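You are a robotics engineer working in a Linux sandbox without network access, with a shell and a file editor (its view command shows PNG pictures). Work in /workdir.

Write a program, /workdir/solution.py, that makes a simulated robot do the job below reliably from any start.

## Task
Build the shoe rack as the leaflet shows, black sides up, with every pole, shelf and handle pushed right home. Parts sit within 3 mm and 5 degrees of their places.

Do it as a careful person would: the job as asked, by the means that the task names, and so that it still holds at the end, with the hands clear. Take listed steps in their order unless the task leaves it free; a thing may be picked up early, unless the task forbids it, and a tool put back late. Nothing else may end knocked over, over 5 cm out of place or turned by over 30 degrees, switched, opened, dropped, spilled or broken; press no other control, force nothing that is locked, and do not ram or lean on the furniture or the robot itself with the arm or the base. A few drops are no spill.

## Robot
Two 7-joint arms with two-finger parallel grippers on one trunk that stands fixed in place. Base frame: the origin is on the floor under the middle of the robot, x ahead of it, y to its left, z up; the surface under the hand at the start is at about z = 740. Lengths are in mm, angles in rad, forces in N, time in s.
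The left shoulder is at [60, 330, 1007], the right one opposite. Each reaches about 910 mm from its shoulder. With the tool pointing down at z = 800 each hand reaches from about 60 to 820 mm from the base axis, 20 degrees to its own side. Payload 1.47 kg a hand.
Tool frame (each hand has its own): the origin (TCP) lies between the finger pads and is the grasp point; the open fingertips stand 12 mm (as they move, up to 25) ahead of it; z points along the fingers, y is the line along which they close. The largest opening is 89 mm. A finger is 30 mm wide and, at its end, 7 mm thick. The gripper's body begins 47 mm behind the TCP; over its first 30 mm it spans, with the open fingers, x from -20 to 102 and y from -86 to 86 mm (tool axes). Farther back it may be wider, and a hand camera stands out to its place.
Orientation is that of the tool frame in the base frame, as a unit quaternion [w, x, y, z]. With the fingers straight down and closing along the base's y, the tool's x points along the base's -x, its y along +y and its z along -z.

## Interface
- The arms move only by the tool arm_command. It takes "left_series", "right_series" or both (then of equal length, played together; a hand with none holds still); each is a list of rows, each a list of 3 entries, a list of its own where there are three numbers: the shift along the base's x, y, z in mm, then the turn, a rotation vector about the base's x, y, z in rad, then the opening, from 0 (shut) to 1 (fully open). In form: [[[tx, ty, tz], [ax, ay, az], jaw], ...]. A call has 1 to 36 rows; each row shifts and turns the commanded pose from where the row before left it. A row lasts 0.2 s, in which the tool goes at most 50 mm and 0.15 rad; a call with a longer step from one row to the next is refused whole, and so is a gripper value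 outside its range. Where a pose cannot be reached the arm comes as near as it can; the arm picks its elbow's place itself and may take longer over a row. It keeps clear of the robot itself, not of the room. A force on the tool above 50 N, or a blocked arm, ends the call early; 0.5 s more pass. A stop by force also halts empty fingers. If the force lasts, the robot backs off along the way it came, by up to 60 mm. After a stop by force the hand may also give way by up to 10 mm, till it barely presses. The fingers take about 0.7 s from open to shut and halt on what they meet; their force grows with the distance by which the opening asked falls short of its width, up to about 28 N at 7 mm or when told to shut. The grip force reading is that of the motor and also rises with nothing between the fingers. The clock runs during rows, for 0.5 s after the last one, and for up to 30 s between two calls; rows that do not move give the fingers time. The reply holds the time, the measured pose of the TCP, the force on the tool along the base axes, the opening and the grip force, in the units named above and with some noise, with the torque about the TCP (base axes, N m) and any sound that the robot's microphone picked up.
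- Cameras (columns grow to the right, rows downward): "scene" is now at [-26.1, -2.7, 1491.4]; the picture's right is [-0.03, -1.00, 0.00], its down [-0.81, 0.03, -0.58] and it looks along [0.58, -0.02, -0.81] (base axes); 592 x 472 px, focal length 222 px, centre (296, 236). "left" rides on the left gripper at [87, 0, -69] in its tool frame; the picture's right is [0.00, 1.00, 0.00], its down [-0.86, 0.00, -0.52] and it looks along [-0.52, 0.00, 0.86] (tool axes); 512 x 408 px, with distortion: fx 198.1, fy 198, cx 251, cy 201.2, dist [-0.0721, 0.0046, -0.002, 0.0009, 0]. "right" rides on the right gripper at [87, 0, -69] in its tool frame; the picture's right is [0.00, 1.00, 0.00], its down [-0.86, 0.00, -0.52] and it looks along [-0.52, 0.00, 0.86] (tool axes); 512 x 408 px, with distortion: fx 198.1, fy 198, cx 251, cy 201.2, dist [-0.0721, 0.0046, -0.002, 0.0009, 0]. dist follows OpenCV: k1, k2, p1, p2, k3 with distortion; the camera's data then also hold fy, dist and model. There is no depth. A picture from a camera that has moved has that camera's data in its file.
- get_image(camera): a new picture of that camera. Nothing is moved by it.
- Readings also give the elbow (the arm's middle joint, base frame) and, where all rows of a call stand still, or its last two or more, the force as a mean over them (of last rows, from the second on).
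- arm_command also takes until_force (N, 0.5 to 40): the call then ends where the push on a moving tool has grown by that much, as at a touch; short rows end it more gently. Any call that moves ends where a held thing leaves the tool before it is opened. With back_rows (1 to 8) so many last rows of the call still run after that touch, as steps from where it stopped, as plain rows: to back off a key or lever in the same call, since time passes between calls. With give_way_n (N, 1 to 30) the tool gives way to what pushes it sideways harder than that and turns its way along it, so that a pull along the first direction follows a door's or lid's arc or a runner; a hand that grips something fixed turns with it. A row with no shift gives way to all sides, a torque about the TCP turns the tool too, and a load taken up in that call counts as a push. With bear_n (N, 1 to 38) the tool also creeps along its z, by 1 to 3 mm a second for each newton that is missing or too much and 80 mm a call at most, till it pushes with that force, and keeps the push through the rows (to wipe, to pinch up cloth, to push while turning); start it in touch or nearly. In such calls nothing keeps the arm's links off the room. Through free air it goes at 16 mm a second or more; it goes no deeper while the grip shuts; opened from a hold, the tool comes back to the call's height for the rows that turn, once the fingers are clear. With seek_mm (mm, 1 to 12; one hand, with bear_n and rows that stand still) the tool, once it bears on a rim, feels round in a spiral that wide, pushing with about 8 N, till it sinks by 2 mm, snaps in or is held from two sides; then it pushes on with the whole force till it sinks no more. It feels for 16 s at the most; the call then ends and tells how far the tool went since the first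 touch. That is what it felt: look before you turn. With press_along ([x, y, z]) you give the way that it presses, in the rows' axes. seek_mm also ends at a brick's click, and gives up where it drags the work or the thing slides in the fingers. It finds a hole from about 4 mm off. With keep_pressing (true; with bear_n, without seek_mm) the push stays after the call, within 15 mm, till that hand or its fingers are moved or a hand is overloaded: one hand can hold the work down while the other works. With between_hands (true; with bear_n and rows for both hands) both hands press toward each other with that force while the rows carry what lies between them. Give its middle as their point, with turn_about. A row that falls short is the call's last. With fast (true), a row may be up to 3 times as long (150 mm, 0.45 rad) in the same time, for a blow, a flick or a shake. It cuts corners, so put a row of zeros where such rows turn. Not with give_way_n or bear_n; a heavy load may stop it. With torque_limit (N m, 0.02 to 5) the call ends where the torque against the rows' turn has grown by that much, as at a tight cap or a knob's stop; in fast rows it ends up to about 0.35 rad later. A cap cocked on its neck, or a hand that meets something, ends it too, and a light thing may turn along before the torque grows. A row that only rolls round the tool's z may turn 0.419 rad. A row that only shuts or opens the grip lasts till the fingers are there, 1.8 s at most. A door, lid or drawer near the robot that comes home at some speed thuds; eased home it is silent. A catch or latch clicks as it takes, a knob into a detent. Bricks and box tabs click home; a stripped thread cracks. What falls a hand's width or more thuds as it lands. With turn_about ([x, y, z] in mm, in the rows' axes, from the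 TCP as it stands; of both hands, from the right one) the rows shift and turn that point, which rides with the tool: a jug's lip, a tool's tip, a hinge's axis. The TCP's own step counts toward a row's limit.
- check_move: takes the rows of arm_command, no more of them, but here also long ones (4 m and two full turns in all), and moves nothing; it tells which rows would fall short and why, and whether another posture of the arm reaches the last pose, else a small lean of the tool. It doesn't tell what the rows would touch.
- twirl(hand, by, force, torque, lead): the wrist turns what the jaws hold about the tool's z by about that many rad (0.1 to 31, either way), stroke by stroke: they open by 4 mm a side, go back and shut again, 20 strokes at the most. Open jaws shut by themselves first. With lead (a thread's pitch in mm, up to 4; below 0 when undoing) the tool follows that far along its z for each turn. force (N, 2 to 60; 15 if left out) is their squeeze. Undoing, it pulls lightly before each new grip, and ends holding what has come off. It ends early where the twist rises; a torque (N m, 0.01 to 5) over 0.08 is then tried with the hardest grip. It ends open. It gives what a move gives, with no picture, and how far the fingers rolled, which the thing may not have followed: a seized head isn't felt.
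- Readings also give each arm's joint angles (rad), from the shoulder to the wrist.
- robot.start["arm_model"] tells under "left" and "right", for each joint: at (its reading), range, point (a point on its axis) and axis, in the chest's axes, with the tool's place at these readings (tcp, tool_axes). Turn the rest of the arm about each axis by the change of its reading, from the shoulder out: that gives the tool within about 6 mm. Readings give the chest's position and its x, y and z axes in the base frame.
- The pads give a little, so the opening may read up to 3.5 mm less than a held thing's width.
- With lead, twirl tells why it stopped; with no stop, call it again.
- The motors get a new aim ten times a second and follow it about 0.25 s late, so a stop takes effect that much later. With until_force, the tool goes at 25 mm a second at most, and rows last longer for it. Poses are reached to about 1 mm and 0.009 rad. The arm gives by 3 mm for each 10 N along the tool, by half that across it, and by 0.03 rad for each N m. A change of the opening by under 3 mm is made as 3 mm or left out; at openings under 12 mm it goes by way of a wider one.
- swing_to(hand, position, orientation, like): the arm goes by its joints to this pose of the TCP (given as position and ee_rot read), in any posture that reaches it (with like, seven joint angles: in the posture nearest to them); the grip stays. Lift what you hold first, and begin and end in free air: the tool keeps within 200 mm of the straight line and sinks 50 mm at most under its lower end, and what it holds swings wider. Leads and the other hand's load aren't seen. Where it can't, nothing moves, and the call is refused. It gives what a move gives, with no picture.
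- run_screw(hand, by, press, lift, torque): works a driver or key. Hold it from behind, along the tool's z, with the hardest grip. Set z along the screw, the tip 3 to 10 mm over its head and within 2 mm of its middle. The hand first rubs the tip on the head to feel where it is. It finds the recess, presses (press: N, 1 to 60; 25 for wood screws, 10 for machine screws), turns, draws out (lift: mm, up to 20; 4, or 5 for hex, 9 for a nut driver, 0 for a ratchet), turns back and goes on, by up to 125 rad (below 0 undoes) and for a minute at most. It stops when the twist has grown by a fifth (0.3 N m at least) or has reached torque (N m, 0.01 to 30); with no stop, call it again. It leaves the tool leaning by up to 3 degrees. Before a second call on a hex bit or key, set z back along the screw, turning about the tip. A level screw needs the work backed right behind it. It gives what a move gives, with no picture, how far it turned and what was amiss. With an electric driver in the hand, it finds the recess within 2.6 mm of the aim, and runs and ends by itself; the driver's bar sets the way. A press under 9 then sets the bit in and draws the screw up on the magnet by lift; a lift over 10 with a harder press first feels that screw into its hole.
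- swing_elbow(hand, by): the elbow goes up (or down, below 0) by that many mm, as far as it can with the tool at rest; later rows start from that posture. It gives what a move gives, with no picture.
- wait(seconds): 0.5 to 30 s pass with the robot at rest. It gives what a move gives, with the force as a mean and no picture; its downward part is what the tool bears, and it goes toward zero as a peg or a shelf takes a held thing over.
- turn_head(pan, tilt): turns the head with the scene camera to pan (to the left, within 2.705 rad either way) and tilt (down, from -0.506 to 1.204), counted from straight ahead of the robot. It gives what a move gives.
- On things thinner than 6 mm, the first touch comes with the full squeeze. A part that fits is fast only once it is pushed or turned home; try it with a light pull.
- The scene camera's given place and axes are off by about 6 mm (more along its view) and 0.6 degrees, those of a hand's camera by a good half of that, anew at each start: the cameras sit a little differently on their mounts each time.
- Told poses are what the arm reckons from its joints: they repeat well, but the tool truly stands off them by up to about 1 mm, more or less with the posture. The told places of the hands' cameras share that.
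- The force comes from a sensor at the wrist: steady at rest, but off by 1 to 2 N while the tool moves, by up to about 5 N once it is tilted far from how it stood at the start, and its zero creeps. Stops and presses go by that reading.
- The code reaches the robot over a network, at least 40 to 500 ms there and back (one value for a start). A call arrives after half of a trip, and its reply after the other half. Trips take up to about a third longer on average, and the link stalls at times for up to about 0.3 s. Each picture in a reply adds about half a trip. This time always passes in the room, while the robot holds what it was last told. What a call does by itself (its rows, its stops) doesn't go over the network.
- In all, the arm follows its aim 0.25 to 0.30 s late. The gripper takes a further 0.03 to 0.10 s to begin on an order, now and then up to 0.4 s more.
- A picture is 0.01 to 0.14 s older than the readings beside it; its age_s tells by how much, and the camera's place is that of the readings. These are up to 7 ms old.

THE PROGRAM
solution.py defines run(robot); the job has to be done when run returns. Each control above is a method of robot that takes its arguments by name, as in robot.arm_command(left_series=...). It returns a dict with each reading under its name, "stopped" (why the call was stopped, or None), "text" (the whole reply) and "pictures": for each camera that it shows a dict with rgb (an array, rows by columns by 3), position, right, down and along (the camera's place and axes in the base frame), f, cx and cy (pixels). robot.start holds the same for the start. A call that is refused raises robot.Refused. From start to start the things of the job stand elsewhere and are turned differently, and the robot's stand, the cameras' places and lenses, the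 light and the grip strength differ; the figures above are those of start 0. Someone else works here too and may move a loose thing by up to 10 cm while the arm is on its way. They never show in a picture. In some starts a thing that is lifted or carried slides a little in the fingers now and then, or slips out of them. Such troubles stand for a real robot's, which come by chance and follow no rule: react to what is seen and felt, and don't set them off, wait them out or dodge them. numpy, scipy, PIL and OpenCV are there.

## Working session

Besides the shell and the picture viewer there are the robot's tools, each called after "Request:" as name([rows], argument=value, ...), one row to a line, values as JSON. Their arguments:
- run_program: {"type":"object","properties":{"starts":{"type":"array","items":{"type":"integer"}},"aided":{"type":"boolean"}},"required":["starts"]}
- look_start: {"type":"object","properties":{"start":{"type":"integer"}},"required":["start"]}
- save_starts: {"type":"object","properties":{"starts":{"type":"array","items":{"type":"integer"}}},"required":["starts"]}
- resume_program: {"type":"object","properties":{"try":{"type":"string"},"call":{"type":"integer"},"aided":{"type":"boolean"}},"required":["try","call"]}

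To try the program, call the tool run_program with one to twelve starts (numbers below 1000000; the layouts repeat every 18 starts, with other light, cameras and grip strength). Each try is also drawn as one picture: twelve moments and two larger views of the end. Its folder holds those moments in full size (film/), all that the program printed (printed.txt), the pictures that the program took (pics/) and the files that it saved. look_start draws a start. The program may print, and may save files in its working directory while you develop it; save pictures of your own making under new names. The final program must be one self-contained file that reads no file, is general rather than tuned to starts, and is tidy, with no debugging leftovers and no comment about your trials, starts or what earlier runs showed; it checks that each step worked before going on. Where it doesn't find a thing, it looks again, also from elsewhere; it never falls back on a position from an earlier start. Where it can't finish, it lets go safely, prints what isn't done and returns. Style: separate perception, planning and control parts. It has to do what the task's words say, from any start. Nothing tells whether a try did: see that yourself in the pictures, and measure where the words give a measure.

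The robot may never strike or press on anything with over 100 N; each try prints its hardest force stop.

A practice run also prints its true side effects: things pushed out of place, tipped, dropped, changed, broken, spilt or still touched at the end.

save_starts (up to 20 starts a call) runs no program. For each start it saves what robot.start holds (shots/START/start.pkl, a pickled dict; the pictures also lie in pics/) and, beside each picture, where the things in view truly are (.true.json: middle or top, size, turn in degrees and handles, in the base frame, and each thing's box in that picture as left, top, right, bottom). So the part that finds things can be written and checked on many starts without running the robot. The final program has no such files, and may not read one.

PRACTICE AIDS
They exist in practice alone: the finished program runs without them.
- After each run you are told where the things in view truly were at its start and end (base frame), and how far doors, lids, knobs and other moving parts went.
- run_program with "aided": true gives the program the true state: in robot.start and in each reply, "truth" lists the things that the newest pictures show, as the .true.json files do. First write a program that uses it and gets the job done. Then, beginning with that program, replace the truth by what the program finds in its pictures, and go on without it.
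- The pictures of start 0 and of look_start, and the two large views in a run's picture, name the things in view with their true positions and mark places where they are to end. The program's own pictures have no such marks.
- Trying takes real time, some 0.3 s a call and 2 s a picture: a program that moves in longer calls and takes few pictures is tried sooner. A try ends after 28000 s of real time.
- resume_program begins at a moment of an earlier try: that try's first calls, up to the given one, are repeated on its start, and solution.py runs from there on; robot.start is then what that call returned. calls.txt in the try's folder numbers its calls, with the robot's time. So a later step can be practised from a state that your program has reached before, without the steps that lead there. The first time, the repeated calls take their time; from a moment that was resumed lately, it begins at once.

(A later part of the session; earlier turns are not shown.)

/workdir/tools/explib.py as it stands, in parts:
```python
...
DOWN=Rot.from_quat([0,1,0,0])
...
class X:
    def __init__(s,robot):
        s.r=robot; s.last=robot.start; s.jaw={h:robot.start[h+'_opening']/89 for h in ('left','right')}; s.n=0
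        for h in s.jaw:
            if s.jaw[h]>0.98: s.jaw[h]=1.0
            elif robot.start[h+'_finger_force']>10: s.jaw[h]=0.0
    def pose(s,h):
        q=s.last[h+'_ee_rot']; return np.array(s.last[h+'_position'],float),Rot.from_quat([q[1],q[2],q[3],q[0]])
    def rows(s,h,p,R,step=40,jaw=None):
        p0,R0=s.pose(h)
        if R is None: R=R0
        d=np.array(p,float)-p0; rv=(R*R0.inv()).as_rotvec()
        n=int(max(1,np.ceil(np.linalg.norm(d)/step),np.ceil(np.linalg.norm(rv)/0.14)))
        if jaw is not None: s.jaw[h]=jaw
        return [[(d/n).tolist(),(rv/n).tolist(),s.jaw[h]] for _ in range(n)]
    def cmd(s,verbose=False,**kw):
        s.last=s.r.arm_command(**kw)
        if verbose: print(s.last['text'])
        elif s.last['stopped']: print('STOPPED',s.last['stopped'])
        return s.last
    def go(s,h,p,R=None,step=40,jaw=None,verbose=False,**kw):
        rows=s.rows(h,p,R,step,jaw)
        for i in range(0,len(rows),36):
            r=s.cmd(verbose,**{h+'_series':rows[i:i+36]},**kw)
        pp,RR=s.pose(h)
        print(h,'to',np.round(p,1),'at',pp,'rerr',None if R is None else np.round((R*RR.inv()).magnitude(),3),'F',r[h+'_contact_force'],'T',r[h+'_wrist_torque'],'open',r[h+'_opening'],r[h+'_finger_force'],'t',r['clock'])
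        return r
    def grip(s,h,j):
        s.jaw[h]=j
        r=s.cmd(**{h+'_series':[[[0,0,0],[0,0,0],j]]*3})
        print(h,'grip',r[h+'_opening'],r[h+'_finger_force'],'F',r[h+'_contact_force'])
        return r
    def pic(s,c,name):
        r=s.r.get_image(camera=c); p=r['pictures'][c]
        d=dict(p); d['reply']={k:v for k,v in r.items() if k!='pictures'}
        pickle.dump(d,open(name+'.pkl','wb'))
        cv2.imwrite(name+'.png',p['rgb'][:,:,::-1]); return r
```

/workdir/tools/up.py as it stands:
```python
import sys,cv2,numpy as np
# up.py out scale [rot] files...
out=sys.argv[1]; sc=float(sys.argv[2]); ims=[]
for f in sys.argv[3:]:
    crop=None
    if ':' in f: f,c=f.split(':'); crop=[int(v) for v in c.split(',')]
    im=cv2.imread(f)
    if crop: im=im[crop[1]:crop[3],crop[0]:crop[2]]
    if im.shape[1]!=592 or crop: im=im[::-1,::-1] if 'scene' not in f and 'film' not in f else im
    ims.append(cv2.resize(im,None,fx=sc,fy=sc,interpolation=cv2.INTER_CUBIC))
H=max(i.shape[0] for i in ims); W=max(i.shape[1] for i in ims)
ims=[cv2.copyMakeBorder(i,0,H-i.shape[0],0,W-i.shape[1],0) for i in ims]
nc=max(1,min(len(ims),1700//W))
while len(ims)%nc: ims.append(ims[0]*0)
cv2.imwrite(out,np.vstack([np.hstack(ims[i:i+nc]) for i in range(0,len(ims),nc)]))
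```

Request:
run_program(starts=[0], aided=true)

```text
start 0: the program ran to its end; ended at 33 s after 28 calls; force stops 0; side effects: none; picture: runs/005_start0/film.png
truly, at the start (base frame, mm): cloth shelf middle [461.0, -37.0, 763.0], turned -90.0 degrees; cloth shelf middle [470.0, 460.0, 763.0], turned 1.0 degrees; cloth shelf middle [473.0, -503.0, 763.0], turned -1.0 degrees; steel pole middle [667.0, 102.0, 825.0], turned -86.0 degrees; steel pole middle [674.0, 52.0, 825.0], turned -86.0 degrees; steel pole middle [675.0, 5.0, 825.0], turned -86.0 degrees; steel pole middle [679.0, -46.0, 825.0], turned -86.0 degrees; sleeved panel middle [525.0, 258.0, 812.0], turned -88.0 degrees; sleeved panel middle [470.0, -299.0, 812.0], turned -90.0 degrees; steel pole middle [683.0, -96.0, 825.0], turned -86.0 degrees; steel pole middle [689.0, -144.0, 825.0], turned -86.0 degrees; steel pole middle [694.0, -197.0, 825.0], turned -86.0 degrees; steel pole middle [698.0, -245.0, 825.0], turned -86.0 degrees; sleeved panel middle [524.0, 308.0, 812.0], turned -88.0 degrees; sleeved panel middle [470.0, -349.0, 812.0], turned -90.0 degrees; rack handle middle [279.0, 130.0, 748.0], turned -1.0 degrees
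truly, at the end (base frame, mm): cloth shelf middle [461.0, -37.0, 763.0], turned -90.0 degrees; cloth shelf middle [471.0, 458.0, 763.0], turned 0.0 degrees; cloth shelf middle [473.0, -503.0, 763.0], turned -1.0 degrees; steel pole middle [667.0, 102.0, 825.0], turned -86.0 degrees; steel pole middle [674.0, 52.0, 825.0], turned -86.0 degrees; steel pole middle [675.0, 5.0, 825.0], turned -86.0 degrees; steel pole middle [679.0, -46.0, 825.0], turned -86.0 degrees; sleeved panel middle [525.0, 258.0, 812.0], turned -88.0 degrees; sleeved panel middle [470.0, -299.0, 812.0], turned -90.0 degrees; steel pole middle [683.0, -96.0, 825.0], turned -86.0 degrees; steel pole middle [689.0, -144.0, 825.0], turned -86.0 degrees; steel pole middle [694.0, -197.0, 825.0], turned -86.0 degrees; steel pole middle [698.0, -245.0, 825.0], turned -86.0 degrees; sleeved panel middle [524.0, 308.0, 812.0], turned -88.0 degrees; sleeved panel middle [470.0, -349.0, 812.0], turned -90.0 degrees; rack handle middle [279.0, 130.0, 748.0], turned -1.0 degrees

chest position: [-0.1, -0.1, 1007.1]
chest axes: [[1.0, 0.0, 0.0001], [0.0, 1.0, 0.0], [-0.0001, 0.0, 1.0]]
head pan, tilt: [-0.035, 0.953]
stopped in row 10 (left hand): the force on the tool changed by as much as was asked; the commanded pose now lies on the row's line, as far along as the tool got
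left to [266.5 456.5 775. ] at [267.3 457.6 790.1] rerr 0.002 F [-0.1, 0.4, 1.3] T [-0.1, 0.0, -0.01] open 18.7 0.0 t 10.3
left grip 12.1 28.1 F [-0.5, 0.1, 0.9]
left to [266.5 456.5 785. ] at [267.5 457.6 790.1] rerr 0.002 F [-3.4, -0.5, 14.0] T [0.01, 0.08, 0.07] open 12.1 27.6 t 12.8
[-3.3, -0.4, 14.2] [-0.36, 0.09, -0.12] 12.1
    cloth shelf [461.0, -37.0, 763.0] -90.0 0 [740.0, 786.0]
    cloth shelf [470.0, 458.0, 763.0] 0.0 0 [740.0, 786.0]
    cloth shelf [473.0, -503.0, 763.0] -1.0 0 [740.0, 786.0]
left to [266.5 456.5 800. ] at [266.  455.5 794.6] rerr 0.009 F [0.0, 0.4, -0.5] T [-0.02, 0.02, -0.03] open 12.1 28.6 t 15.6
[0.0, 0.2, -0.6] [0.0, 0.06, -0.03] 12.1
    cloth shelf [461.0, -37.0, 763.0] -90.0 0 [740.0, 786.0]
    cloth shelf [468.0, 456.0, 766.0] 0.0 1 [740.0, 791.0]
    cloth shelf [473.0, -503.0, 763.0] -1.0 0 [740.0, 786.0]
left to [266.5 456.5 830. ] at [265.7 456.1 829.6] rerr 0.011 F [0.4, 0.0, -1.1] T [-0.01, 0.27, 0.0] open 12.1 28.0 t 18.8
[-0.1, 0.2, -0.8] [-0.03, 0.24, 0.0] 12.1
    cloth shelf [461.0, -37.0, 763.0] -90.0 0 [740.0, 786.0]
    cloth shelf [468.0, 458.0, 800.0] 0.0 1 [773.0, 826.0]
    cloth shelf [473.0, -503.0, 763.0] -1.0 0 [740.0, 786.0]
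left to [266.5 456.5 900. ] at [265.6 455.6 900.5] rerr 0.013 F [-0.3, 0.4, -1.4] T [-0.06, 0.2, 0.0] open 12.1 28.3 t 22.8
[-0.1, 0.5, -1.2] [-0.07, 0.22, 0.0] 12.1
    cloth shelf [461.0, -37.0, 763.0] -90.0 0 [740.0, 786.0]
    cloth shelf [468.0, 456.0, 870.0] 0.0 1 [843.0, 897.0]
    cloth shelf [473.0, -503.0, 763.0] -1.0 0 [740.0, 786.0]
STOPPED stopped in row 13 (left hand): the force on the tool changed by as much as was asked; the commanded pose now lies on the row's line, as far along as the tool got
left to [266.5 456.5 776. ] at [268.  457.4 789.9] rerr 0.011 F [0.1, 0.6, 0.8] T [0.15, 0.09, 0.02] open 12.1 27.5 t 29.9
left grip 18.3 0.1 F [-0.4, 0.5, 0.4]
left to [ 266.5  456.5 1000. ] at [ 266.1  456.1 1000.3] rerr 0.004 F [0.1, 0.1, 0.6] T [-0.03, 0.0, -0.01] open 18.3 0.1 t 33.2
    cloth shelf [461.0, -37.0, 763.0] -90.0 0 [740.0, 786.0]
    cloth shelf [471.0, 458.0, 763.0] 0.0 0 [740.0, 786.0]
    cloth shelf [473.0, -503.0, 763.0] -1.0 0 [740.0, 786.0]
```

```bash
cd /workdir; R=runs/005_start0; python3 tools/up.py tmp/a.png 1.6 $R/g0.png $R/g1.png $R/g2.png $R/g900.png; grep -n "left to" $R/printed.txt | head -3
```

```text
2:left to [ 266.5  456.5 1000. ] at [ 266.1  456.4 1000.4] rerr 0.004 F [-0.1, 0.4, 0.2] T [-0.06, -0.01, -0.01] open 18.7 0.1 t 6.0
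3:left to [266.5 456.5 830. ] at [266.2 455.9 829.7] rerr 0.004 F [-0.3, 0.3, 0.4] T [-0.05, -0.03, 0.01] open 18.7 0.0 t 7.7
26:left to [266.5 456.5 775. ] at [267.3 457.6 790.1] rerr 0.002 F [-0.1, 0.4, 1.3] T [-0.1, 0.0, -0.01] open 18.7 0.0 t 10.3
```

View /workdir/tmp/a.png

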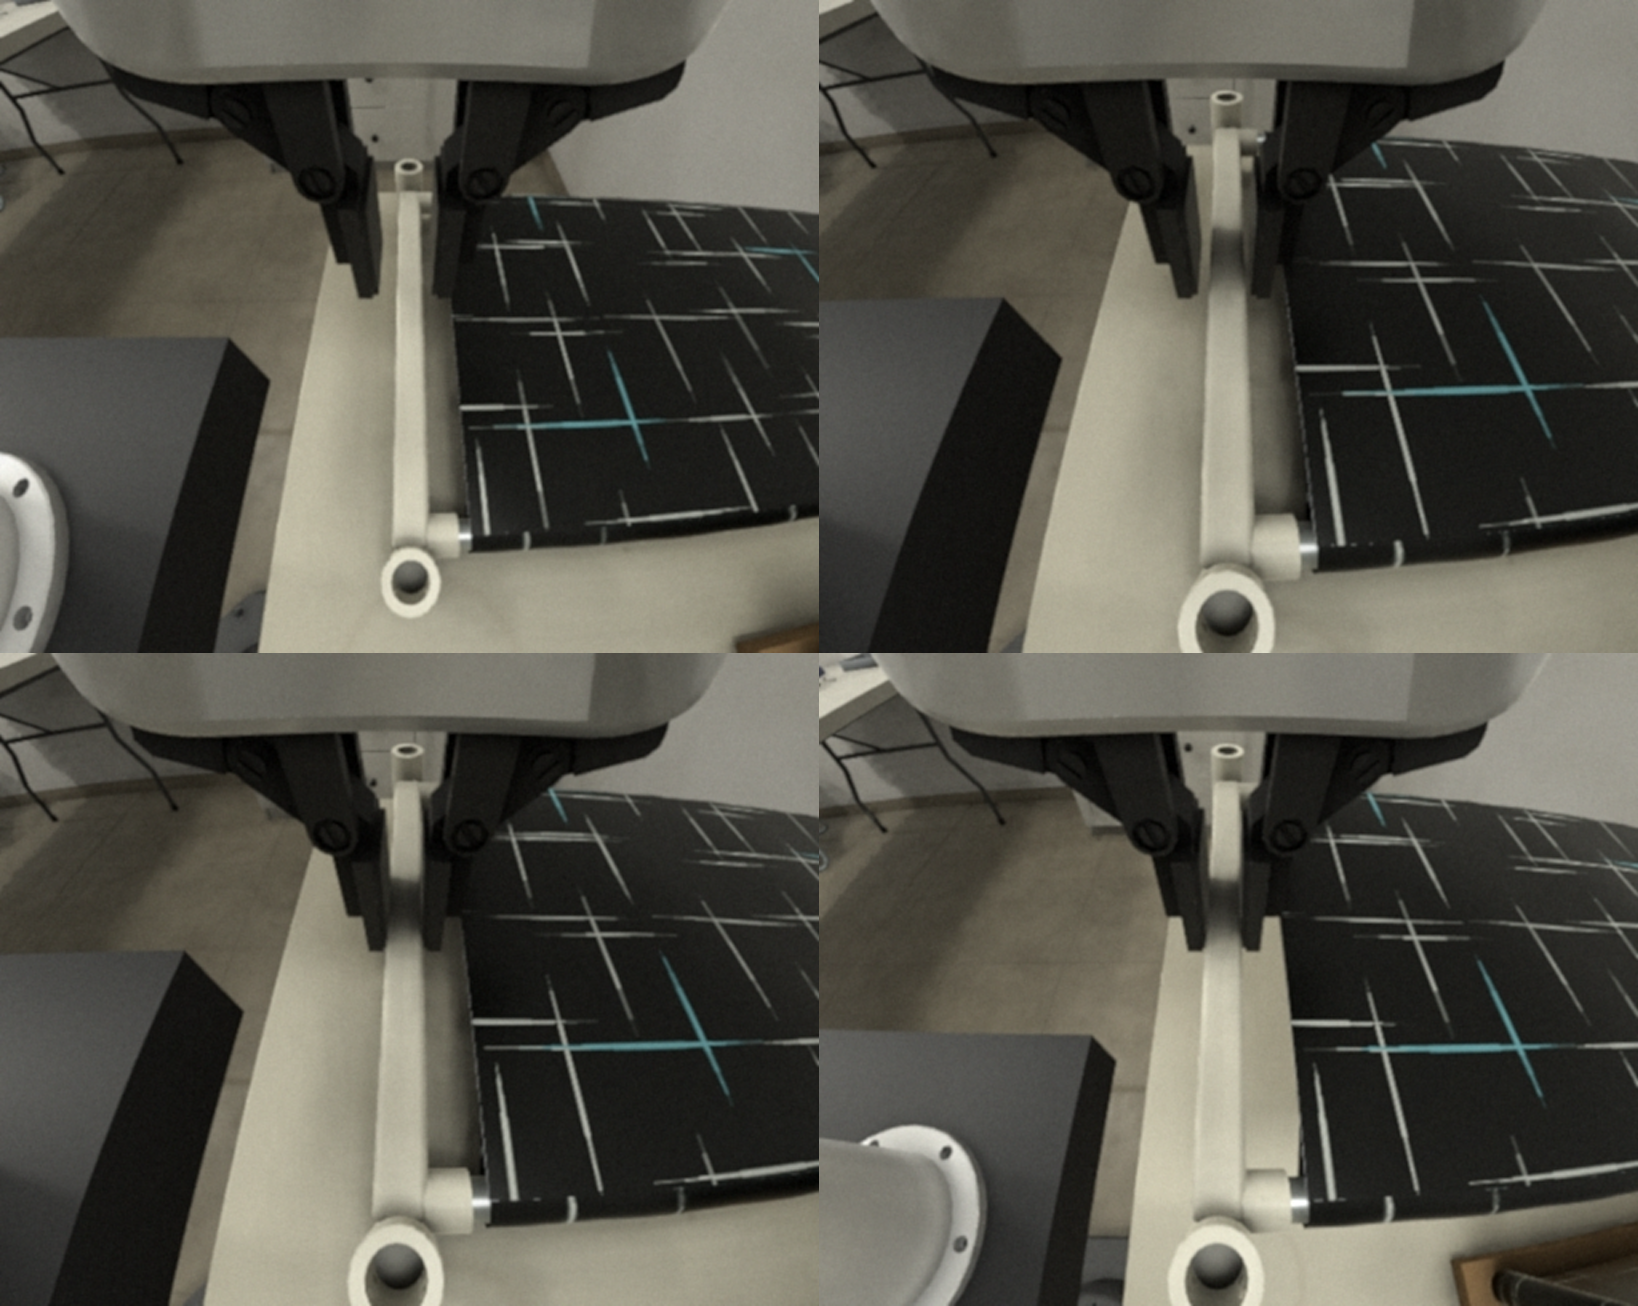

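```bash
cd /workdir; cat tools/explib.py > solution.py; cat >> solution.py <<'E'
def tr(x,names=('cloth shelf',),cam='scene',f=lambda t:True):
    r=x.r.get_image(camera=cam)
    for t in r['truth']:
        if t['name'] in names and f(t): print('   ',t['name'],t['centre'],t['yaw'],t['tilt'],t['foot_top_z'])
def run(robot):
    x=X(robot)
    np.set_printoptions(precision=2,suppress=True)
    def show(tag,p,R):
        pp,RR=x.pose('left'); print(tag,pp-p,1000*(RR*R.inv()).as_rotvec(),x.last['clock'])
    p,R=x.pose('left')
    rng=np.random.default_rng(0)
    def mv(d,rv,n=1,z=0):
        nonlocal p,R
        d=np.array(d,float); rv=np.array(rv,float)
        x.cmd(left_series=[[(d/n).tolist(),(rv/n).tolist(),1]]*n+[[[0,0,0],[0,0,0],1]]*z)
        p=p+d; R=Rot.from_rotvec(rv)*R
    for k in range(4):
        mv(rng.uniform(-60,60,3),rng.uniform(-.2,.2,3),4); show('move',p,R)
        x.last=robot.wait(seconds=0.5); show('  wait',p,R)
        x.last=robot.wait(seconds=2); show('  wait',p,R)
        mv([0,0,0],[0,0,0]); show('  zero',p,R)
        mv([0,0,0],[0,0,0]); show('  zero',p,R)
        for i in range(3):
            mv([0.3,0,0],[0,0,0]); show('  +.3x',p,R)
        for i in range(3):
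            mv([0,0,0],[0,0,0.002]); show('  +2mrad z',p,R)
        for i in range(3):
            mv([0,0,-5],[0,0,0]); show('  -5z',p,R)
E
```

```text
(no output)
```

Request:
run_program(starts=[0], aided=true)

```text
start 0: the program ran to its end; ended at 56 s after 56 calls; force stops 0; side effects: none; picture: runs/006_start0/film.png
truly, at the start (base frame, mm): cloth shelf middle [461.0, -37.0, 763.0], turned -90.0 degrees; cloth shelf middle [470.0, 460.0, 763.0], turned 1.0 degrees; cloth shelf middle [473.0, -503.0, 763.0], turned -1.0 degrees; steel pole middle [667.0, 102.0, 825.0], turned -86.0 degrees; steel pole middle [674.0, 52.0, 825.0], turned -86.0 degrees; steel pole middle [675.0, 5.0, 825.0], turned -86.0 degrees; steel pole middle [679.0, -46.0, 825.0], turned -86.0 degrees; sleeved panel middle [525.0, 258.0, 812.0], turned -88.0 degrees; sleeved panel middle [470.0, -299.0, 812.0], turned -90.0 degrees; steel pole middle [683.0, -96.0, 825.0], turned -86.0 degrees; steel pole middle [689.0, -144.0, 825.0], turned -86.0 degrees; steel pole middle [694.0, -197.0, 825.0], turned -86.0 degrees; steel pole middle [698.0, -245.0, 825.0], turned -86.0 degrees; sleeved panel middle [524.0, 308.0, 812.0], turned -88.0 degrees; sleeved panel middle [470.0, -349.0, 812.0], turned -90.0 degrees; rack handle middle [279.0, 130.0, 748.0], turned -1.0 degrees
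truly, at the end (base frame, mm): cloth shelf middle [461.0, -37.0, 763.0], turned -90.0 degrees; cloth shelf middle [470.0, 460.0, 763.0], turned 1.0 degrees; cloth shelf middle [473.0, -503.0, 763.0], turned -1.0 degrees; steel pole middle [667.0, 102.0, 825.0], turned -86.0 degrees; steel pole middle [674.0, 52.0, 825.0], turned -86.0 degrees; steel pole middle [675.0, 5.0, 825.0], turned -86.0 degrees; steel pole middle [679.0, -46.0, 825.0], turned -86.0 degrees; sleeved panel middle [525.0, 258.0, 812.0], turned -88.0 degrees; sleeved panel middle [470.0, -299.0, 812.0], turned -90.0 degrees; steel pole middle [683.0, -96.0, 825.0], turned -86.0 degrees; steel pole middle [689.0, -144.0, 825.0], turned -86.0 degrees; steel pole middle [694.0, -197.0, 825.0], turned -86.0 degrees; steel pole middle [698.0, -245.0, 825.0], turned -86.0 degrees; sleeved panel middle [524.0, 308.0, 812.0], turned -88.0 degrees; sleeved panel middle [470.0, -349.0, 812.0], turned -90.0 degrees; rack handle middle [279.0, 130.0, 748.0], turned -1.0 degrees
5] 9.3
  +2mrad z [-0.04  0.33 -0.02] [ 0.4   0.7  -4.65] 10.1
  +2mrad z [-0.04  0.33 -0.12] [-1.08  1.3   1.39] 10.9
  +2mrad z [-0.04  0.33 -0.02] [-1.09  1.3  -0.61] 11.7
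  -5z [-0.04  0.33 -0.42] [ 0.89  1.48 -0.73] 12.6
  -5z [0.26 0.13 0.28] [-1.09  1.3  -0.61] 13.4
  -5z [ 0.36  0.03 -0.52] [ 0.89  1.48 -0.73] 14.2
move [-0.03  0.19 -0.05] [0.44 0.08 2.54] 15.6
  wait [-0.03  0.09  0.05] [0.44 0.08 2.54] 16.6
  wait [-0.13  0.09  0.05] [0.44 0.08 2.54] 19.2
  zero [-0.13  0.09  0.05] [0.44 0.08 2.54] 20.0
  zero [-0.13  0.09  0.05] [0.44 0.08 2.54] 20.8
  +.3x [-0.43  0.09  0.05] [0.44 0.08 2.54] 21.7
  +.3x [0.27 0.09 0.05] [0.44 0.08 2.54] 22.5
  +.3x [-0.13 -0.01  0.05] [0.44 0.08 2.54] 23.4
  +2mrad z [-0.13 -0.01  0.05] [0.44 0.08 0.54] 24.2
  +2mrad z [-0.13 -0.01  0.05] [ 0.44  0.08 -1.46] 25.0
  +2mrad z [-0.13 -0.01  0.05] [ 0.44  0.08 -3.46] 25.9
  -5z [ 0.07 -0.21 -0.65] [ 0.44  0.08 -3.46] 26.7
  -5z [ 0.17 -0.01  0.25] [ 0.44  0.08 -3.46] 27.5
  -5z [ 0.17 -0.11 -0.25] [ 0.44  2.06 -3.46] 28.3
move [ 0.38 -0.14  0.29] [ 2.62 -3.3  -3.63] 29.7
  wait [-0.12 -0.34 -0.91] [-3.38 -2.92 -2.44] 30.8
  wait [-0.12 -0.34 -0.91] [-3.38 -2.92 -2.44] 33.3
  zero [-0.12 -0.34 -0.91] [-1.42 -0.95 -2.97] 34.1
  zero [-0.12 -0.34 -0.91] [-3.38 -0.96 -2.57] 35.0
  +.3x [-0.42 -0.34 -0.91] [-1.42 -2.91 -2.84] 35.8
  +.3x [ 0.18 -0.24  0.59] [-3.38 -2.92 -2.44] 36.6
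  +.3x [-0.22 -0.24  0.39] [-1.42 -2.91 -2.84] 37.4
  +2mrad z [-0.22 -0.24  0.39] [-3.37 -2.92 -4.44] 38.2
  +2mrad z [-0.22 -0.14  0.39] [-3.75 -2.42  1.78] 39.0
  +2mrad z [-0.22 -0.24  0.49] [-3.75 -2.42 -0.22] 39.8
  -5z [-0.22 -0.34  0.09] [-4.14 -2.55 -2.18] 40.6
  -5z [-0.22 -0.04  0.49] [-4.14 -2.55 -2.18] 41.5
  -5z [-0.02 -0.24 -0.51] [-3.75 -0.46 -0.35] 42.3
move [ 0.01 -0.17 -0.41] [ 0.25 -0.53  0.67] 43.7
  wait [ 0.01  0.03 -0.21] [ 0.25 -0.53  0.67] 44.7
  wait [ 0.01  0.03 -0.31] [ 0.25 -0.53  0.67] 47.3
  zero [ 0.01  0.03 -0.31] [ 0.25 -0.53  0.67] 48.1
  zero [ 0.01  0.03 -0.31] [ 0.25 -0.53  0.67] 49.0
  +.3x [-0.29  0.03 -0.31] [ 0.25 -0.53  0.67] 49.8
  +.3x [-0.59  0.03 -0.31] [ 0.25 -0.53  0.67] 50.6
  +.3x [ 0.01 -0.07 -0.11] [ 0.25 -0.53  0.67] 51.4
  +2mrad z [-0.09 -0.07 -0.21] [ 0.25 -0.53 -1.33] 52.2
  +2mrad z [-0.09 -0.07 -0.21] [ 0.25 -0.53 -3.33] 53.0
  +2mrad z [ 0.01 -0.07 -0.21] [ 0.25 -0.53 -5.33] 53.8
  -5z [-0.39 -0.07 -0.41] [ 0.25 -0.53 -5.33] 54.6
  -5z [ 0.21  0.03 -0.21] [ 0.25 -0.53 -5.33] 55.4
  -5z [ 0.01 -0.07 -0.41] [ 0.25 -0.53 -5.33] 56.2
```

```bash
cd /workdir; cat runs/006_start0/printed.txt
```

```text
move [-0.24  0.23 -0.42] [ 0.52  0.9  -0.67] 1.6
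  wait [-0.24  0.13 -0.02] [ 0.4   0.7  -2.65] 2.6
  wait [-0.24  0.13 -0.02] [ 0.4   0.7  -2.65] 5.2
  zero [-0.24  0.13 -0.02] [ 0.4   0.7  -2.65] 6.0
  zero [-0.24  0.13 -0.02] [ 0.4   0.7  -2.65] 6.8
  +.3x [-0.54  0.13 -0.02] [ 0.4   0.7  -2.65] 7.7
  +.3x [ 0.36  0.33 -0.02] [ 0.4   0.7  -2.65] 8.5
  +.3x [-0.04  0.33 -0.02] [ 0.4   0.7  -2.65] 9.3
  +2mrad z [-0.04  0.33 -0.02] [ 0.4   0.7  -4.65] 10.1
  +2mrad z [-0.04  0.33 -0.12] [-1.08  1.3   1.39] 10.9
  +2mrad z [-0.04  0.33 -0.02] [-1.09  1.3  -0.61] 11.7
  -5z [-0.04  0.33 -0.42] [ 0.89  1.48 -0.73] 12.6
  -5z [0.26 0.13 0.28] [-1.09  1.3  -0.61] 13.4
  -5z [ 0.36  0.03 -0.52] [ 0.89  1.48 -0.73] 14.2
move [-0.03  0.19 -0.05] [0.44 0.08 2.54] 15.6
  wait [-0.03  0.09  0.05] [0.44 0.08 2.54] 16.6
  wait [-0.13  0.09  0.05] [0.44 0.08 2.54] 19.2
  zero [-0.13  0.09  0.05] [0.44 0.08 2.54] 20.0
  zero [-0.13  0.09  0.05] [0.44 0.08 2.54] 20.8
  +.3x [-0.43  0.09  0.05] [0.44 0.08 2.54] 21.7
  +.3x [0.27 0.09 0.05] [0.44 0.08 2.54] 22.5
  +.3x [-0.13 -0.01  0.05] [0.44 0.08 2.54] 23.4
  +2mrad z [-0.13 -0.01  0.05] [0.44 0.08 0.54] 24.2
  +2mrad z [-0.13 -0.01  0.05] [ 0.44  0.08 -1.46] 25.0
  +2mrad z [-0.13 -0.01  0.05] [ 0.44  0.08 -3.46] 25.9
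  -5z [ 0.07 -0.21 -0.65] [ 0.44  0.08 -3.46] 26.7
  -5z [ 0.17 -0.01  0.25] [ 0.44  0.08 -3.46] 27.5
  -5z [ 0.17 -0.11 -0.25] [ 0.44  2.06 -3.46] 28.3
move [ 0.38 -0.14  0.29] [ 2.62 -3.3  -3.63] 29.7
  wait [-0.12 -0.34 -0.91] [-3.38 -2.92 -2.44] 30.8
  wait [-0.12 -0.34 -0.91] [-3.38 -2.92 -2.44] 33.3
  zero [-0.12 -0.34 -0.91] [-1.42 -0.95 -2.97] 34.1
  zero [-0.12 -0.34 -0.91] [-3.38 -0.96 -2.57] 35.0
  +.3x [-0.42 -0.34 -0.91] [-1.42 -2.91 -2.84] 35.8
  +.3x [ 0.18 -0.24  0.59] [-3.38 -2.92 -2.44] 36.6
  +.3x [-0.22 -0.24  0.39] [-1.42 -2.91 -2.84] 37.4
  +2mrad z [-0.22 -0.24  0.39] [-3.37 -2.92 -4.44] 38.2
  +2mrad z [-0.22 -0.14  0.39] [-3.75 -2.42  1.78] 39.0
  +2mrad z [-0.22 -0.24  0.49] [-3.75 -2.42 -0.22] 39.8
  -5z [-0.22 -0.34  0.09] [-4.14 -2.55 -2.18] 40.6
  -5z [-0.22 -0.04  0.49] [-4.14 -2.55 -2.18] 41.5
  -5z [-0.02 -0.24 -0.51] [-3.75 -0.46 -0.35] 42.3
move [ 0.01 -0.17 -0.41] [ 0.25 -0.53  0.67] 43.7
  wait [ 0.01  0.03 -0.21] [ 0.25 -0.53  0.67] 44.7
  wait [ 0.01  0.03 -0.31] [ 0.25 -0.53  0.67] 47.3
  zero [ 0.01  0.03 -0.31] [ 0.25 -0.53  0.67] 48.1
  zero [ 0.01  0.03 -0.31] [ 0.25 -0.53  0.67] 49.0
  +.3x [-0.29  0.03 -0.31] [ 0.25 -0.53  0.67] 49.8
  +.3x [-0.59  0.03 -0.31] [ 0.25 -0.53  0.67] 50.6
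  +.3x [ 0.01 -0.07 -0.11] [ 0.25 -0.53  0.67] 51.4
  +2mrad z [-0.09 -0.07 -0.21] [ 0.25 -0.53 -1.33] 52.2
  +2mrad z [-0.09 -0.07 -0.21] [ 0.25 -0.53 -3.33] 53.0
  +2mrad z [ 0.01 -0.07 -0.21] [ 0.25 -0.53 -5.33] 53.8
  -5z [-0.39 -0.07 -0.41] [ 0.25 -0.53 -5.33] 54.6
  -5z [ 0.21  0.03 -0.21] [ 0.25 -0.53 -5.33] 55.4
  -5z [ 0.01 -0.07 -0.41] [ 0.25 -0.53 -5.33] 56.2
```

```bash
cd /workdir; python3 - <<'E'
s=open('tools/explib.py').read()
s=s.replace("        for h in s.jaw:\n","        s.c={h:s.pose(h) for h in s.jaw}\n        for h in s.jaw:\n")
s=s.replace("        p0,R0=s.pose(h)\n        if R is None: R=R0\n","        p0,R0=s.c[h]\n        if R is None: R=R0\n        s.c[h]=(np.array(p,float),R)\n")
s=s.replace("        pp,RR=s.pose(h)\n","        pp,RR=s.pose(h)\n        if r['stopped'] or 'bear_n' in kw: s.c[h]=(pp,s.c[h][1])\n")
s+='''
def tr(x,names=('cloth shelf',),cam='scene',f=lambda t:True):
    r=x.r.get_image(camera=cam)
    for t in r['truth']:
        if t['name'] in names and f(t): print('   ',t['name'],t['centre'],t['yaw'],t['tilt'],t['foot_top_z'])
'''
open('tools/explib.py','w').write(s)
E
cat tools/explib.py > solution.py; cat >> solution.py <<'E'
def run(robot):
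    x=X(robot)
    x.go('right',[300,-500,1100],DOWN)
    near=lambda t:t['centre'][0]<640 and t['centre'][0]>300 and abs(t['centre'][1])<300
    for k,(px,py,sx,sy) in enumerate([(667,102,562.5,166.5),(674,52,359.5,166.5)]):
        x.go('left',[px,py,1050],DOWN,jaw=0.4)
        x.go('left',[px,py,940],DOWN); x.pic('left',f'a{k}')
        x.go('left',[px,py,890],DOWN,step=10); x.pic('left',f'b{k}')
        x.grip('left',0); x.pic('left',f'c{k}')
        x.go('left',[px,py,1000],DOWN,step=20); x.pic('left',f'd{k}')
        tr(x,('steel pole',),'left',lambda t:t['centre'][2]>830)
        x.go('left',[sx,sy,1000],DOWN)
        x.go('left',[sx,sy,936],DOWN); x.pic('left',f'e{k}')
        tr(x,('steel pole','cloth shelf'),'left',near)
        for z in np.arange(932,898,-2):
            r=x.go('left',[sx,sy,z],DOWN)
            if 'click' in r['text'] or 'sound' in r['text']: print([l for l in r['text'].split('\n') if 'click' in l or 'sound' in l])
            if r['left_contact_force'][2]>35: break
        x.pic('left',f'f{k}')
        tr(x,('steel pole','cloth shelf'),'left',near)
        x.go('left',x.pose('left')[0],DOWN)
        x.grip('left',0.4)
        x.go('left',[sx,sy,1000],DOWN); x.pic('left',f'g{k}')
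        tr(x,('steel pole','cloth shelf'),'left',near)
E
```

```text
(no output)
```

Request:
run_program(starts=[0], aided=true)

```text
start 0: the program ran to its end; ended at 67 s after 77 calls; force stops 0; side effects: none; picture: runs/007_start0/film.png
truly, at the start (base frame, mm): cloth shelf middle [461.0, -37.0, 763.0], turned -90.0 degrees; cloth shelf middle [470.0, 460.0, 763.0], turned 1.0 degrees; cloth shelf middle [473.0, -503.0, 763.0], turned -1.0 degrees; steel pole middle [667.0, 102.0, 825.0], turned -86.0 degrees; steel pole middle [674.0, 52.0, 825.0], turned -86.0 degrees; steel pole middle [675.0, 5.0, 825.0], turned -86.0 degrees; steel pole middle [679.0, -46.0, 825.0], turned -86.0 degrees; sleeved panel middle [525.0, 258.0, 812.0], turned -88.0 degrees; sleeved panel middle [470.0, -299.0, 812.0], turned -90.0 degrees; steel pole middle [683.0, -96.0, 825.0], turned -86.0 degrees; steel pole middle [689.0, -144.0, 825.0], turned -86.0 degrees; steel pole middle [694.0, -197.0, 825.0], turned -86.0 degrees; steel pole middle [698.0, -245.0, 825.0], turned -86.0 degrees; sleeved panel middle [524.0, 308.0, 812.0], turned -88.0 degrees; sleeved panel middle [470.0, -349.0, 812.0], turned -90.0 degrees; rack handle middle [279.0, 130.0, 748.0], turned -1.0 degrees
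truly, at the end (base frame, mm): cloth shelf middle [461.0, -36.0, 763.0], turned -90.0 degrees; cloth shelf middle [470.0, 460.0, 763.0], turned 1.0 degrees; cloth shelf middle [473.0, -503.0, 763.0], turned -1.0 degrees; steel pole middle [564.0, 166.0, 850.0], turned -88.0 degrees; steel pole middle [453.0, 182.0, 745.0], turned -93.0 degrees; steel pole middle [673.0, 10.0, 825.0], turned -86.0 degrees; steel pole middle [678.0, -41.0, 825.0], turned -86.0 degrees; sleeved panel middle [525.0, 258.0, 812.0], turned -88.0 degrees; sleeved panel middle [470.0, -299.0, 812.0], turned -90.0 degrees; steel pole middle [681.0, -91.0, 825.0], turned -86.0 degrees; steel pole middle [691.0, -140.0, 825.0], turned -86.0 degrees; steel pole middle [694.0, -184.0, 825.0], turned -86.0 degrees; steel pole middle [698.0, -240.0, 825.0], turned -85.0 degrees; sleeved panel middle [524.0, 308.0, 812.0], turned -88.0 degrees; sleeved panel middle [470.0, -349.0, 812.0], turned -90.0 degrees; rack handle middle [279.0, 130.0, 748.0], turned -1.0 degrees
 166.5 928. ] at [349.8 177.2 924.7] rerr 0.003 F [-0.9, 0.4, 4.3] T [0.06, 0.05, 0.0] open 10.1 27.9 t 51.5
left to [359.5 166.5 926. ] at [350.2 176.4 924.6] rerr 0.007 F [-0.9, 1.1, 7.5] T [0.1, 0.0, 0.0] open 10.1 27.9 t 52.3
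left to [359.5 166.5 924. ] at [350.5 176.9 924.5] rerr 0.008 F [-0.7, 0.9, 9.2] T [0.02, -0.01, 0.0] open 10.1 27.5 t 53.1
left to [359.5 166.5 922. ] at [351.3 176.9 924.1] rerr 0.014 F [-1.2, 1.9, 12.5] T [0.15, -0.13, 0.01] open 10.1 27.7 t 53.9
left to [359.5 166.5 920. ] at [352.1 176.1 923.9] rerr 0.016 F [-0.2, 2.3, 15.6] T [0.2, -0.06, 0.01] open 10.1 27.9 t 54.7
left to [359.5 166.5 918. ] at [353.3 175.6 923.9] rerr 0.022 F [-0.1, 2.4, 18.3] T [0.22, -0.16, 0.01] open 10.1 27.9 t 55.5
left to [359.5 166.5 916. ] at [353.7 175.2 923.4] rerr 0.028 F [0.8, 2.3, 20.8] T [0.3, -0.31, 0.01] open 10.1 28.0 t 56.3
left to [359.5 166.5 914. ] at [354.6 175.5 921.8] rerr 0.03 F [1.0, 2.4, 20.7] T [0.3, -0.36, 0.02] open 10.1 28.0 t 57.1
left to [359.5 166.5 912. ] at [354.4 175.8 919.7] rerr 0.03 F [1.0, 2.0, 20.6] T [0.31, -0.35, 0.01] open 10.1 27.4 t 58.0
left to [359.5 166.5 910. ] at [355.2 175.6 917.5] rerr 0.03 F [1.5, 2.2, 20.0] T [0.23, -0.32, 0.0] open 10.1 28.2 t 58.8
left to [359.5 166.5 908. ] at [355.  175.4 915.9] rerr 0.03 F [1.6, 2.6, 20.1] T [0.33, -0.29, 0.02] open 10.1 28.5 t 59.6
left to [359.5 166.5 906. ] at [354.6 175.5 913.5] rerr 0.03 F [1.3, 2.8, 20.0] T [0.3, -0.34, 0.01] open 10.1 28.1 t 60.4
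left to [359.5 166.5 904. ] at [354.6 175.5 911.8] rerr 0.03 F [1.0, 2.4, 20.1] T [0.29, -0.39, 0.02] open 10.1 28.0 t 61.2
left to [359.5 166.5 902. ] at [355.2 175.8 908.7] rerr 0.03 F [1.4, 2.1, 19.1] T [0.23, -0.34, 0.01] open 10.1 28.0 t 62.0
left to [359.5 166.5 900. ] at [354.6 175.6 907.3] rerr 0.028 F [1.6, 2.6, 19.8] T [0.29, -0.32, 0.03] open 10.1 27.8 t 62.8
    cloth shelf [461.0, -36.0, 763.0] -90.0 0 [740.0, 786.0]
    steel pole [564.0, 166.0, 850.0] -88.0 0 [771.0, 929.0]
    steel pole [365.0, 176.0, 864.0] -83.0 6 [784.0, 943.0]
left to [354.6 175.6 907.3] at [343.8 186.2 901.3] rerr 0.003 F [-0.3, 0.1, -0.1] T [-0.02, -0.04, 0.0] open 10.1 28.0 t 63.9
left grip 35.5 0.0 F [-0.2, 0.2, 0.1]
left to [ 359.5  166.5 1000. ] at [348.4 177.5 994.8] rerr 0.005 F [-0.3, 0.2, -0.1] T [-0.03, -0.04, 0.0] open 35.5 0.1 t 66.9
    cloth shelf [461.0, -36.0, 763.0] -90.0 0 [740.0, 786.0]
    steel pole [564.0, 166.0, 850.0] -88.0 0 [771.0, 929.0]
    steel pole [453.0, 182.0, 745.0] -93.0 90 [739.0, 751.0]
```

```bash
cd /workdir; R=runs/007_start0; cat $R/printed.txt | cut -c1-170;  python3 tools/up.py tmp/a.png 1.6 $R/a0.png $R/c0.png $R/e0.png $R/g0.png
```

```text
right to [ 300 -500 1100] at [ 300.5 -499.9 1099.5] rerr 0.0 F [0.0, 0.1, 0.1] T [-0.01, 0.01, 0.0] open 88.9 0.0 t 3.0
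left to [ 667  102 1050] at [ 667.3  102.1 1051.4] rerr 0.005 F [-0.2, 0.1, 0.2] T [-0.01, -0.02, 0.0] open 35.5 0.1 t 5.8
left to [667 102 940] at [667.  102.2 940.6] rerr 0.002 F [-0.3, 0.3, 0.2] T [-0.05, -0.05, 0.01] open 35.5 0.0 t 7.2
left to [667 102 890] at [667.2 102.3 890.7] rerr 0.005 F [0.0, 0.3, 0.1] T [-0.05, 0.01, 0.0] open 35.5 0.2 t 8.9
left grip 10.1 27.8 F [-0.6, 2.5, 2.0]
left to [ 667  102 1000] at [ 667.2  102.2 1000.1] rerr 0.005 F [0.0, 0.3, 0.3] T [-0.05, 0.01, -0.01] open 10.1 27.6 t 13.6
    steel pole [667.0, 101.0, 934.0] -86.0 1 [855.0, 1013.0]
left to [ 562.5  166.5 1000. ] at [ 563.4  167.  1000.5] rerr 0.005 F [-0.3, 0.2, -0.1] T [-0.02, -0.05, 0.0] open 10.1 27.9 t 16.0
left to [562.5 166.5 936. ] at [564.1 167.  936.7] rerr 0.005 F [-0.4, 0.4, 0.0] T [-0.06, -0.06, -0.01] open 10.1 27.8 t 17.1
    cloth shelf [461.0, -37.0, 763.0] -90.0 0 [740.0, 786.0]
    steel pole [564.0, 166.0, 871.0] -86.0 1 [792.0, 950.0]
left to [562.5 166.5 932. ] at [563.9 166.9 932.5] rerr 0.005 F [0.1, 0.3, 0.2] T [-0.05, 0.01, 0.0] open 10.1 27.5 t 18.2
left to [562.5 166.5 930. ] at [563.6 167.1 930.4] rerr 0.005 F [-0.1, 0.3, 0.2] T [-0.04, -0.01, 0.0] open 10.1 27.5 t 19.0
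left to [562.5 166.5 928. ] at [563.8 167.  928. ] rerr 0.005 F [0.0, 0.0, 0.2] T [-0.01, 0.02, 0.0] open 10.1 28.6 t 19.8
left to [562.5 166.5 926. ] at [563.7 166.8 926.1] rerr 0.003 F [-0.2, 0.1, 0.1] T [-0.06, -0.01, 0.01] open 10.1 27.9 t 20.6
left to [562.5 166.5 924. ] at [562.8 167.1 924.2] rerr 0.006 F [0.2, 0.3, 0.7] T [-0.04, -0.03, 0.01] open 10.1 27.7 t 22.2
left to [562.5 166.5 922. ] at [563.1 167.  924.2] rerr 0.004 F [-0.6, 0.6, 3.8] T [-0.01, 0.07, 0.0] open 10.1 28.2 t 23.0
left to [562.5 166.5 920. ] at [563.9 166.8 923.8] rerr 0.004 F [-0.8, 0.8, 6.6] T [0.01, 0.14, 0.01] open 10.1 28.0 t 23.9
left to [562.5 166.5 918. ] at [564.2 166.7 923.6] rerr 0.007 F [-0.8, 0.7, 9.2] T [0.09, 0.13, 0.0] open 10.1 27.9 t 24.7
left to [562.5 166.5 916. ] at [565.  166.3 923.7] rerr 0.007 F [-0.9, 1.0, 11.6] T [0.11, 0.11, 0.0] open 10.1 27.7 t 25.5
left to [562.5 166.5 914. ] at [565.3 166.1 923.5] rerr 0.009 F [-0.7, 1.0, 13.2] T [0.14, 0.12, 0.0] open 10.1 27.9 t 26.3
left to [562.5 166.5 912. ] at [565.3 166.  923.2] rerr 0.013 F [-0.8, 1.3, 15.8] T [0.17, 0.09, 0.0] open 10.1 27.0 t 27.1
left to [562.5 166.5 910. ] at [566.4 166.4 922.2] rerr 0.015 F [-0.6, 1.3, 17.5] T [0.16, 0.06, 0.0] open 10.1 27.4 t 27.9
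left to [562.5 166.5 908. ] at [566.6 165.9 920.4] rerr 0.017 F [-0.4, 1.7, 17.4] T [0.15, 0.03, -0.01] open 10.1 27.3 t 28.7
left to [562.5 166.5 906. ] at [566.5 166.6 918.8] rerr 0.017 F [-0.3, 1.5, 17.4] T [0.09, 0.03, -0.01] open 10.1 27.6 t 29.5
left to [562.5 166.5 904. ] at [566.9 166.1 916.6] rerr 0.016 F [-0.6, 1.9, 17.4] T [0.14, 0.02, 0.0] open 10.1 26.6 t 30.4
left to [562.5 166.5 902. ] at [566.9 166.2 915.9] rerr 0.017 F [-0.8, 1.9, 19.8] T [0.14, 0.0, -0.01] open 10.1 28.3 t 31.2
left to [562.5 166.5 900. ] at [568.4 166.3 915.2] rerr 0.021 F [-0.7, 1.6, 21.7] T [0.14, 0.0, 0.0] open 10.1 27.9 t 32.0
    cloth shelf [461.0, -36.0, 763.0] -90.0 0 [740.0, 786.0]
    steel pole [566.0, 166.0, 850.0] -88.0 2 [770.0, 929.0]
left to [568.4 166.3 915.2] at [568.7 166.3 915.1] rerr 0.003 F [-0.4, 0.4, -0.3] T [-0.02, -0.13, -0.02] open 10.1 28.2 t 33.0
left grip 35.5 0.2 F [-0.2, 0.1, 0.3]
left to [ 562.5  166.5 1000. ] at [ 562.2  166.7 1000.1] rerr 0.004 F [-0.2, -0.1, 0.2] T [0.0, -0.02, -0.01] open 35.5 0.0 t 35.6
    cloth shelf [461.0, -36.0, 763.0] -90.0 0 [740.0, 786.0]
    steel pole [565.0, 166.0, 850.0] -88.0 0 [771.0, 929.0]
left to [ 674   52 1050] at [ 663.2   62.6 1044.6] rerr 0.004 F [0.0, 0.0, 0.0] T [-0.01, -0.01, 0.0] open 35.5 0.0 t 37.5
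left to [674  52 940] at [662.8  64.1 934.4] rerr 0.003 F [-0.1, 0.2, -0.4] T [-0.02, -0.02, 0.0] open 35.5 0.0 t 39.0
left to [674  52 890] at [663.3  64.  885.1] rerr 0.004 F [-0.2, 0.4, 0.2] T [-0.07, -0.03, -0.01] open 35.5 0.0 t 40.7
left grip 10.1 27.9 F [-0.5, -1.7, 1.8]
left to [ 674   52 1000] at [662.5  63.8 994. ] rerr 0.003 F [-0.5, 0.0, -0.2] T [0.0, -0.08, 0.0] open 10.1 28.5 t 44.4
    steel pole [565.0, 166.0, 850.0] -88.0 0 [771.0, 929.0]
    steel pole [674.0, 63.0, 934.0] -86.0 2 [855.0, 1013.0]
left to [ 359.5  166.5 1000. ] at [348.8 177.6 995.1] rerr 0.004 F [-0.5, 0.3, 0.0] T [-0.05, -0.07, 0.0] open 10.1 28.5 t 47.8
left to [359.5 166.5 936. ] at [349.8 177.2 931.6] rerr 0.004 F [-0.4, 0.0, 0.6] T [0.01, -0.07, 0.01] open 10.1 28.1 t 48.8
    cloth shelf [461.0, -36.0, 763.0] -90.0 0 [740.0, 786.0]
    steel pole [565.0, 166.0, 850.0] -88.0 0 [771.0, 929.0]
    steel pole [361.0, 177.0, 871.0] -86.0 2 [792.0, 950.0]
left to [359.5 166.5 932. ] at [349.7 177.2 926.6] rerr 0.003 F [0.1, 0.0, 0.4] T [0.0, 0.02, 0.0] open 10.1 28.6 t 49.8
left to [359.5 166.5 930. ] at [349.5 177.4 924.8] rerr 0.003 F [-0.2, 0.1, 1.1] T [-0.01, -0.02, 0.0] open 10.1 28.0 t 50.6
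left to [359.5 166.5 928. ] at [349.8 177.2 924.7] rerr 0.003 F [-0.9, 0.4, 4.3] T [0.06, 0.05, 0.0] open 10.1 27.9 t 51.5
left to [359.5 166.5 926. ] at [350.2 176.4 924.6] rerr 0.007 F [-0.9, 1.1, 7.5] T [0.1, 0.0, 0.0] open 10.1 27.9 t 52.3
left to [359.5 166.5 924. ] at [350.5 176.9 924.5] rerr 0.008 F [-0.7, 0.9, 9.2] T [0.02, -0.01, 0.0] open 10.1 27.5 t 53.1
left to [359.5 166.5 922. ] at [351.3 176.9 924.1] rerr 0.014 F [-1.2, 1.9, 12.5] T [0.15, -0.13, 0.01] open 10.1 27.7 t 53.9
left to [359.5 166.5 920. ] at [352.1 176.1 923.9] rerr 0.016 F [-0.2, 2.3, 15.6] T [0.2, -0.06, 0.01] open 10.1 27.9 t 54.7
left to [359.5 166.5 918. ] at [353.3 175.6 923.9] rerr 0.022 F [-0.1, 2.4, 18.3] T [0.22, -0.16, 0.01] open 10.1 27.9 t 55.5
left to [359.5 166.5 916. ] at [353.7 175.2 923.4] rerr 0.028 F [0.8, 2.3, 20.8] T [0.3, -0.31, 0.01] open 10.1 28.0 t 56.3
left to [359.5 166.5 914. ] at [354.6 175.5 921.8] rerr 0.03 F [1.0, 2.4, 20.7] T [0.3, -0.36, 0.02] open 10.1 28.0 t 57.1
left to [359.5 166.5 912. ] at [354.4 175.8 919.7] rerr 0.03 F [1.0, 2.0, 20.6] T [0.31, -0.35, 0.01] open 10.1 27.4 t 58.0
left to [359.5 166.5 910. ] at [355.2 175.6 917.5] rerr 0.03 F [1.5, 2.2, 20.0] T [0.23, -0.32, 0.0] open 10.1 28.2 t 58.8
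left to [359.5 166.5 908. ] at [355.  175.4 915.9] rerr 0.03 F [1.6, 2.6, 20.1] T [0.33, -0.29, 0.02] open 10.1 28.5 t 59.6
left to [359.5 166.5 906. ] at [354.6 175.5 913.5] rerr 0.03 F [1.3, 2.8, 20.0] T [0.3, -0.34, 0.01] open 10.1 28.1 t 60.4
left to [359.5 166.5 904. ] at [354.6 175.5 911.8] rerr 0.03 F [1.0, 2.4, 20.1] T [0.29, -0.39, 0.02] open 10.1 28.0 t 61.2
left to [359.5 166.5 902. ] at [355.2 175.8 908.7] rerr 0.03 F [1.4, 2.1, 19.1] T [0.23, -0.34, 0.01] open 10.1 28.0 t 62.0
left to [359.5 166.5 900. ] at [354.6 175.6 907.3] rerr 0.028 F [1.6, 2.6, 19.8] T [0.29, -0.32, 0.03] open 10.1 27.8 t 62.8
    cloth shelf [461.0, -36.0, 763.0] -90.0 0 [740.0, 786.0]
    steel pole [564.0, 166.0, 850.0] -88.0 0 [771.0, 929.0]
    steel pole [365.0, 176.0, 864.0] -83.0 6 [784.0, 943.0]
left to [354.6 175.6 907.3] at [343.8 186.2 901.3] rerr 0.003 F [-0.3, 0.1, -0.1] T [-0.02, -0.04, 0.0] open 10.1 28.0 t 63.9
left grip 35.5 0.0 F [-0.2, 0.2, 0.1]
left to [ 359.5  166.5 1000. ] at [348.4 177.5 994.8] rerr 0.005 F [-0.3, 0.2, -0.1] T [-0.03, -0.04, 0.0] open 35.5 0.1 t 66.9
    cloth shelf [461.0, -36.0, 763.0] -90.0 0 [740.0, 786.0]
    steel pole [564.0, 166.0, 850.0] -88.0 0 [771.0, 929.0]
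    steel pole [453.0, 182.0, 745.0] -93.0 90 [739.0, 751.0]
```

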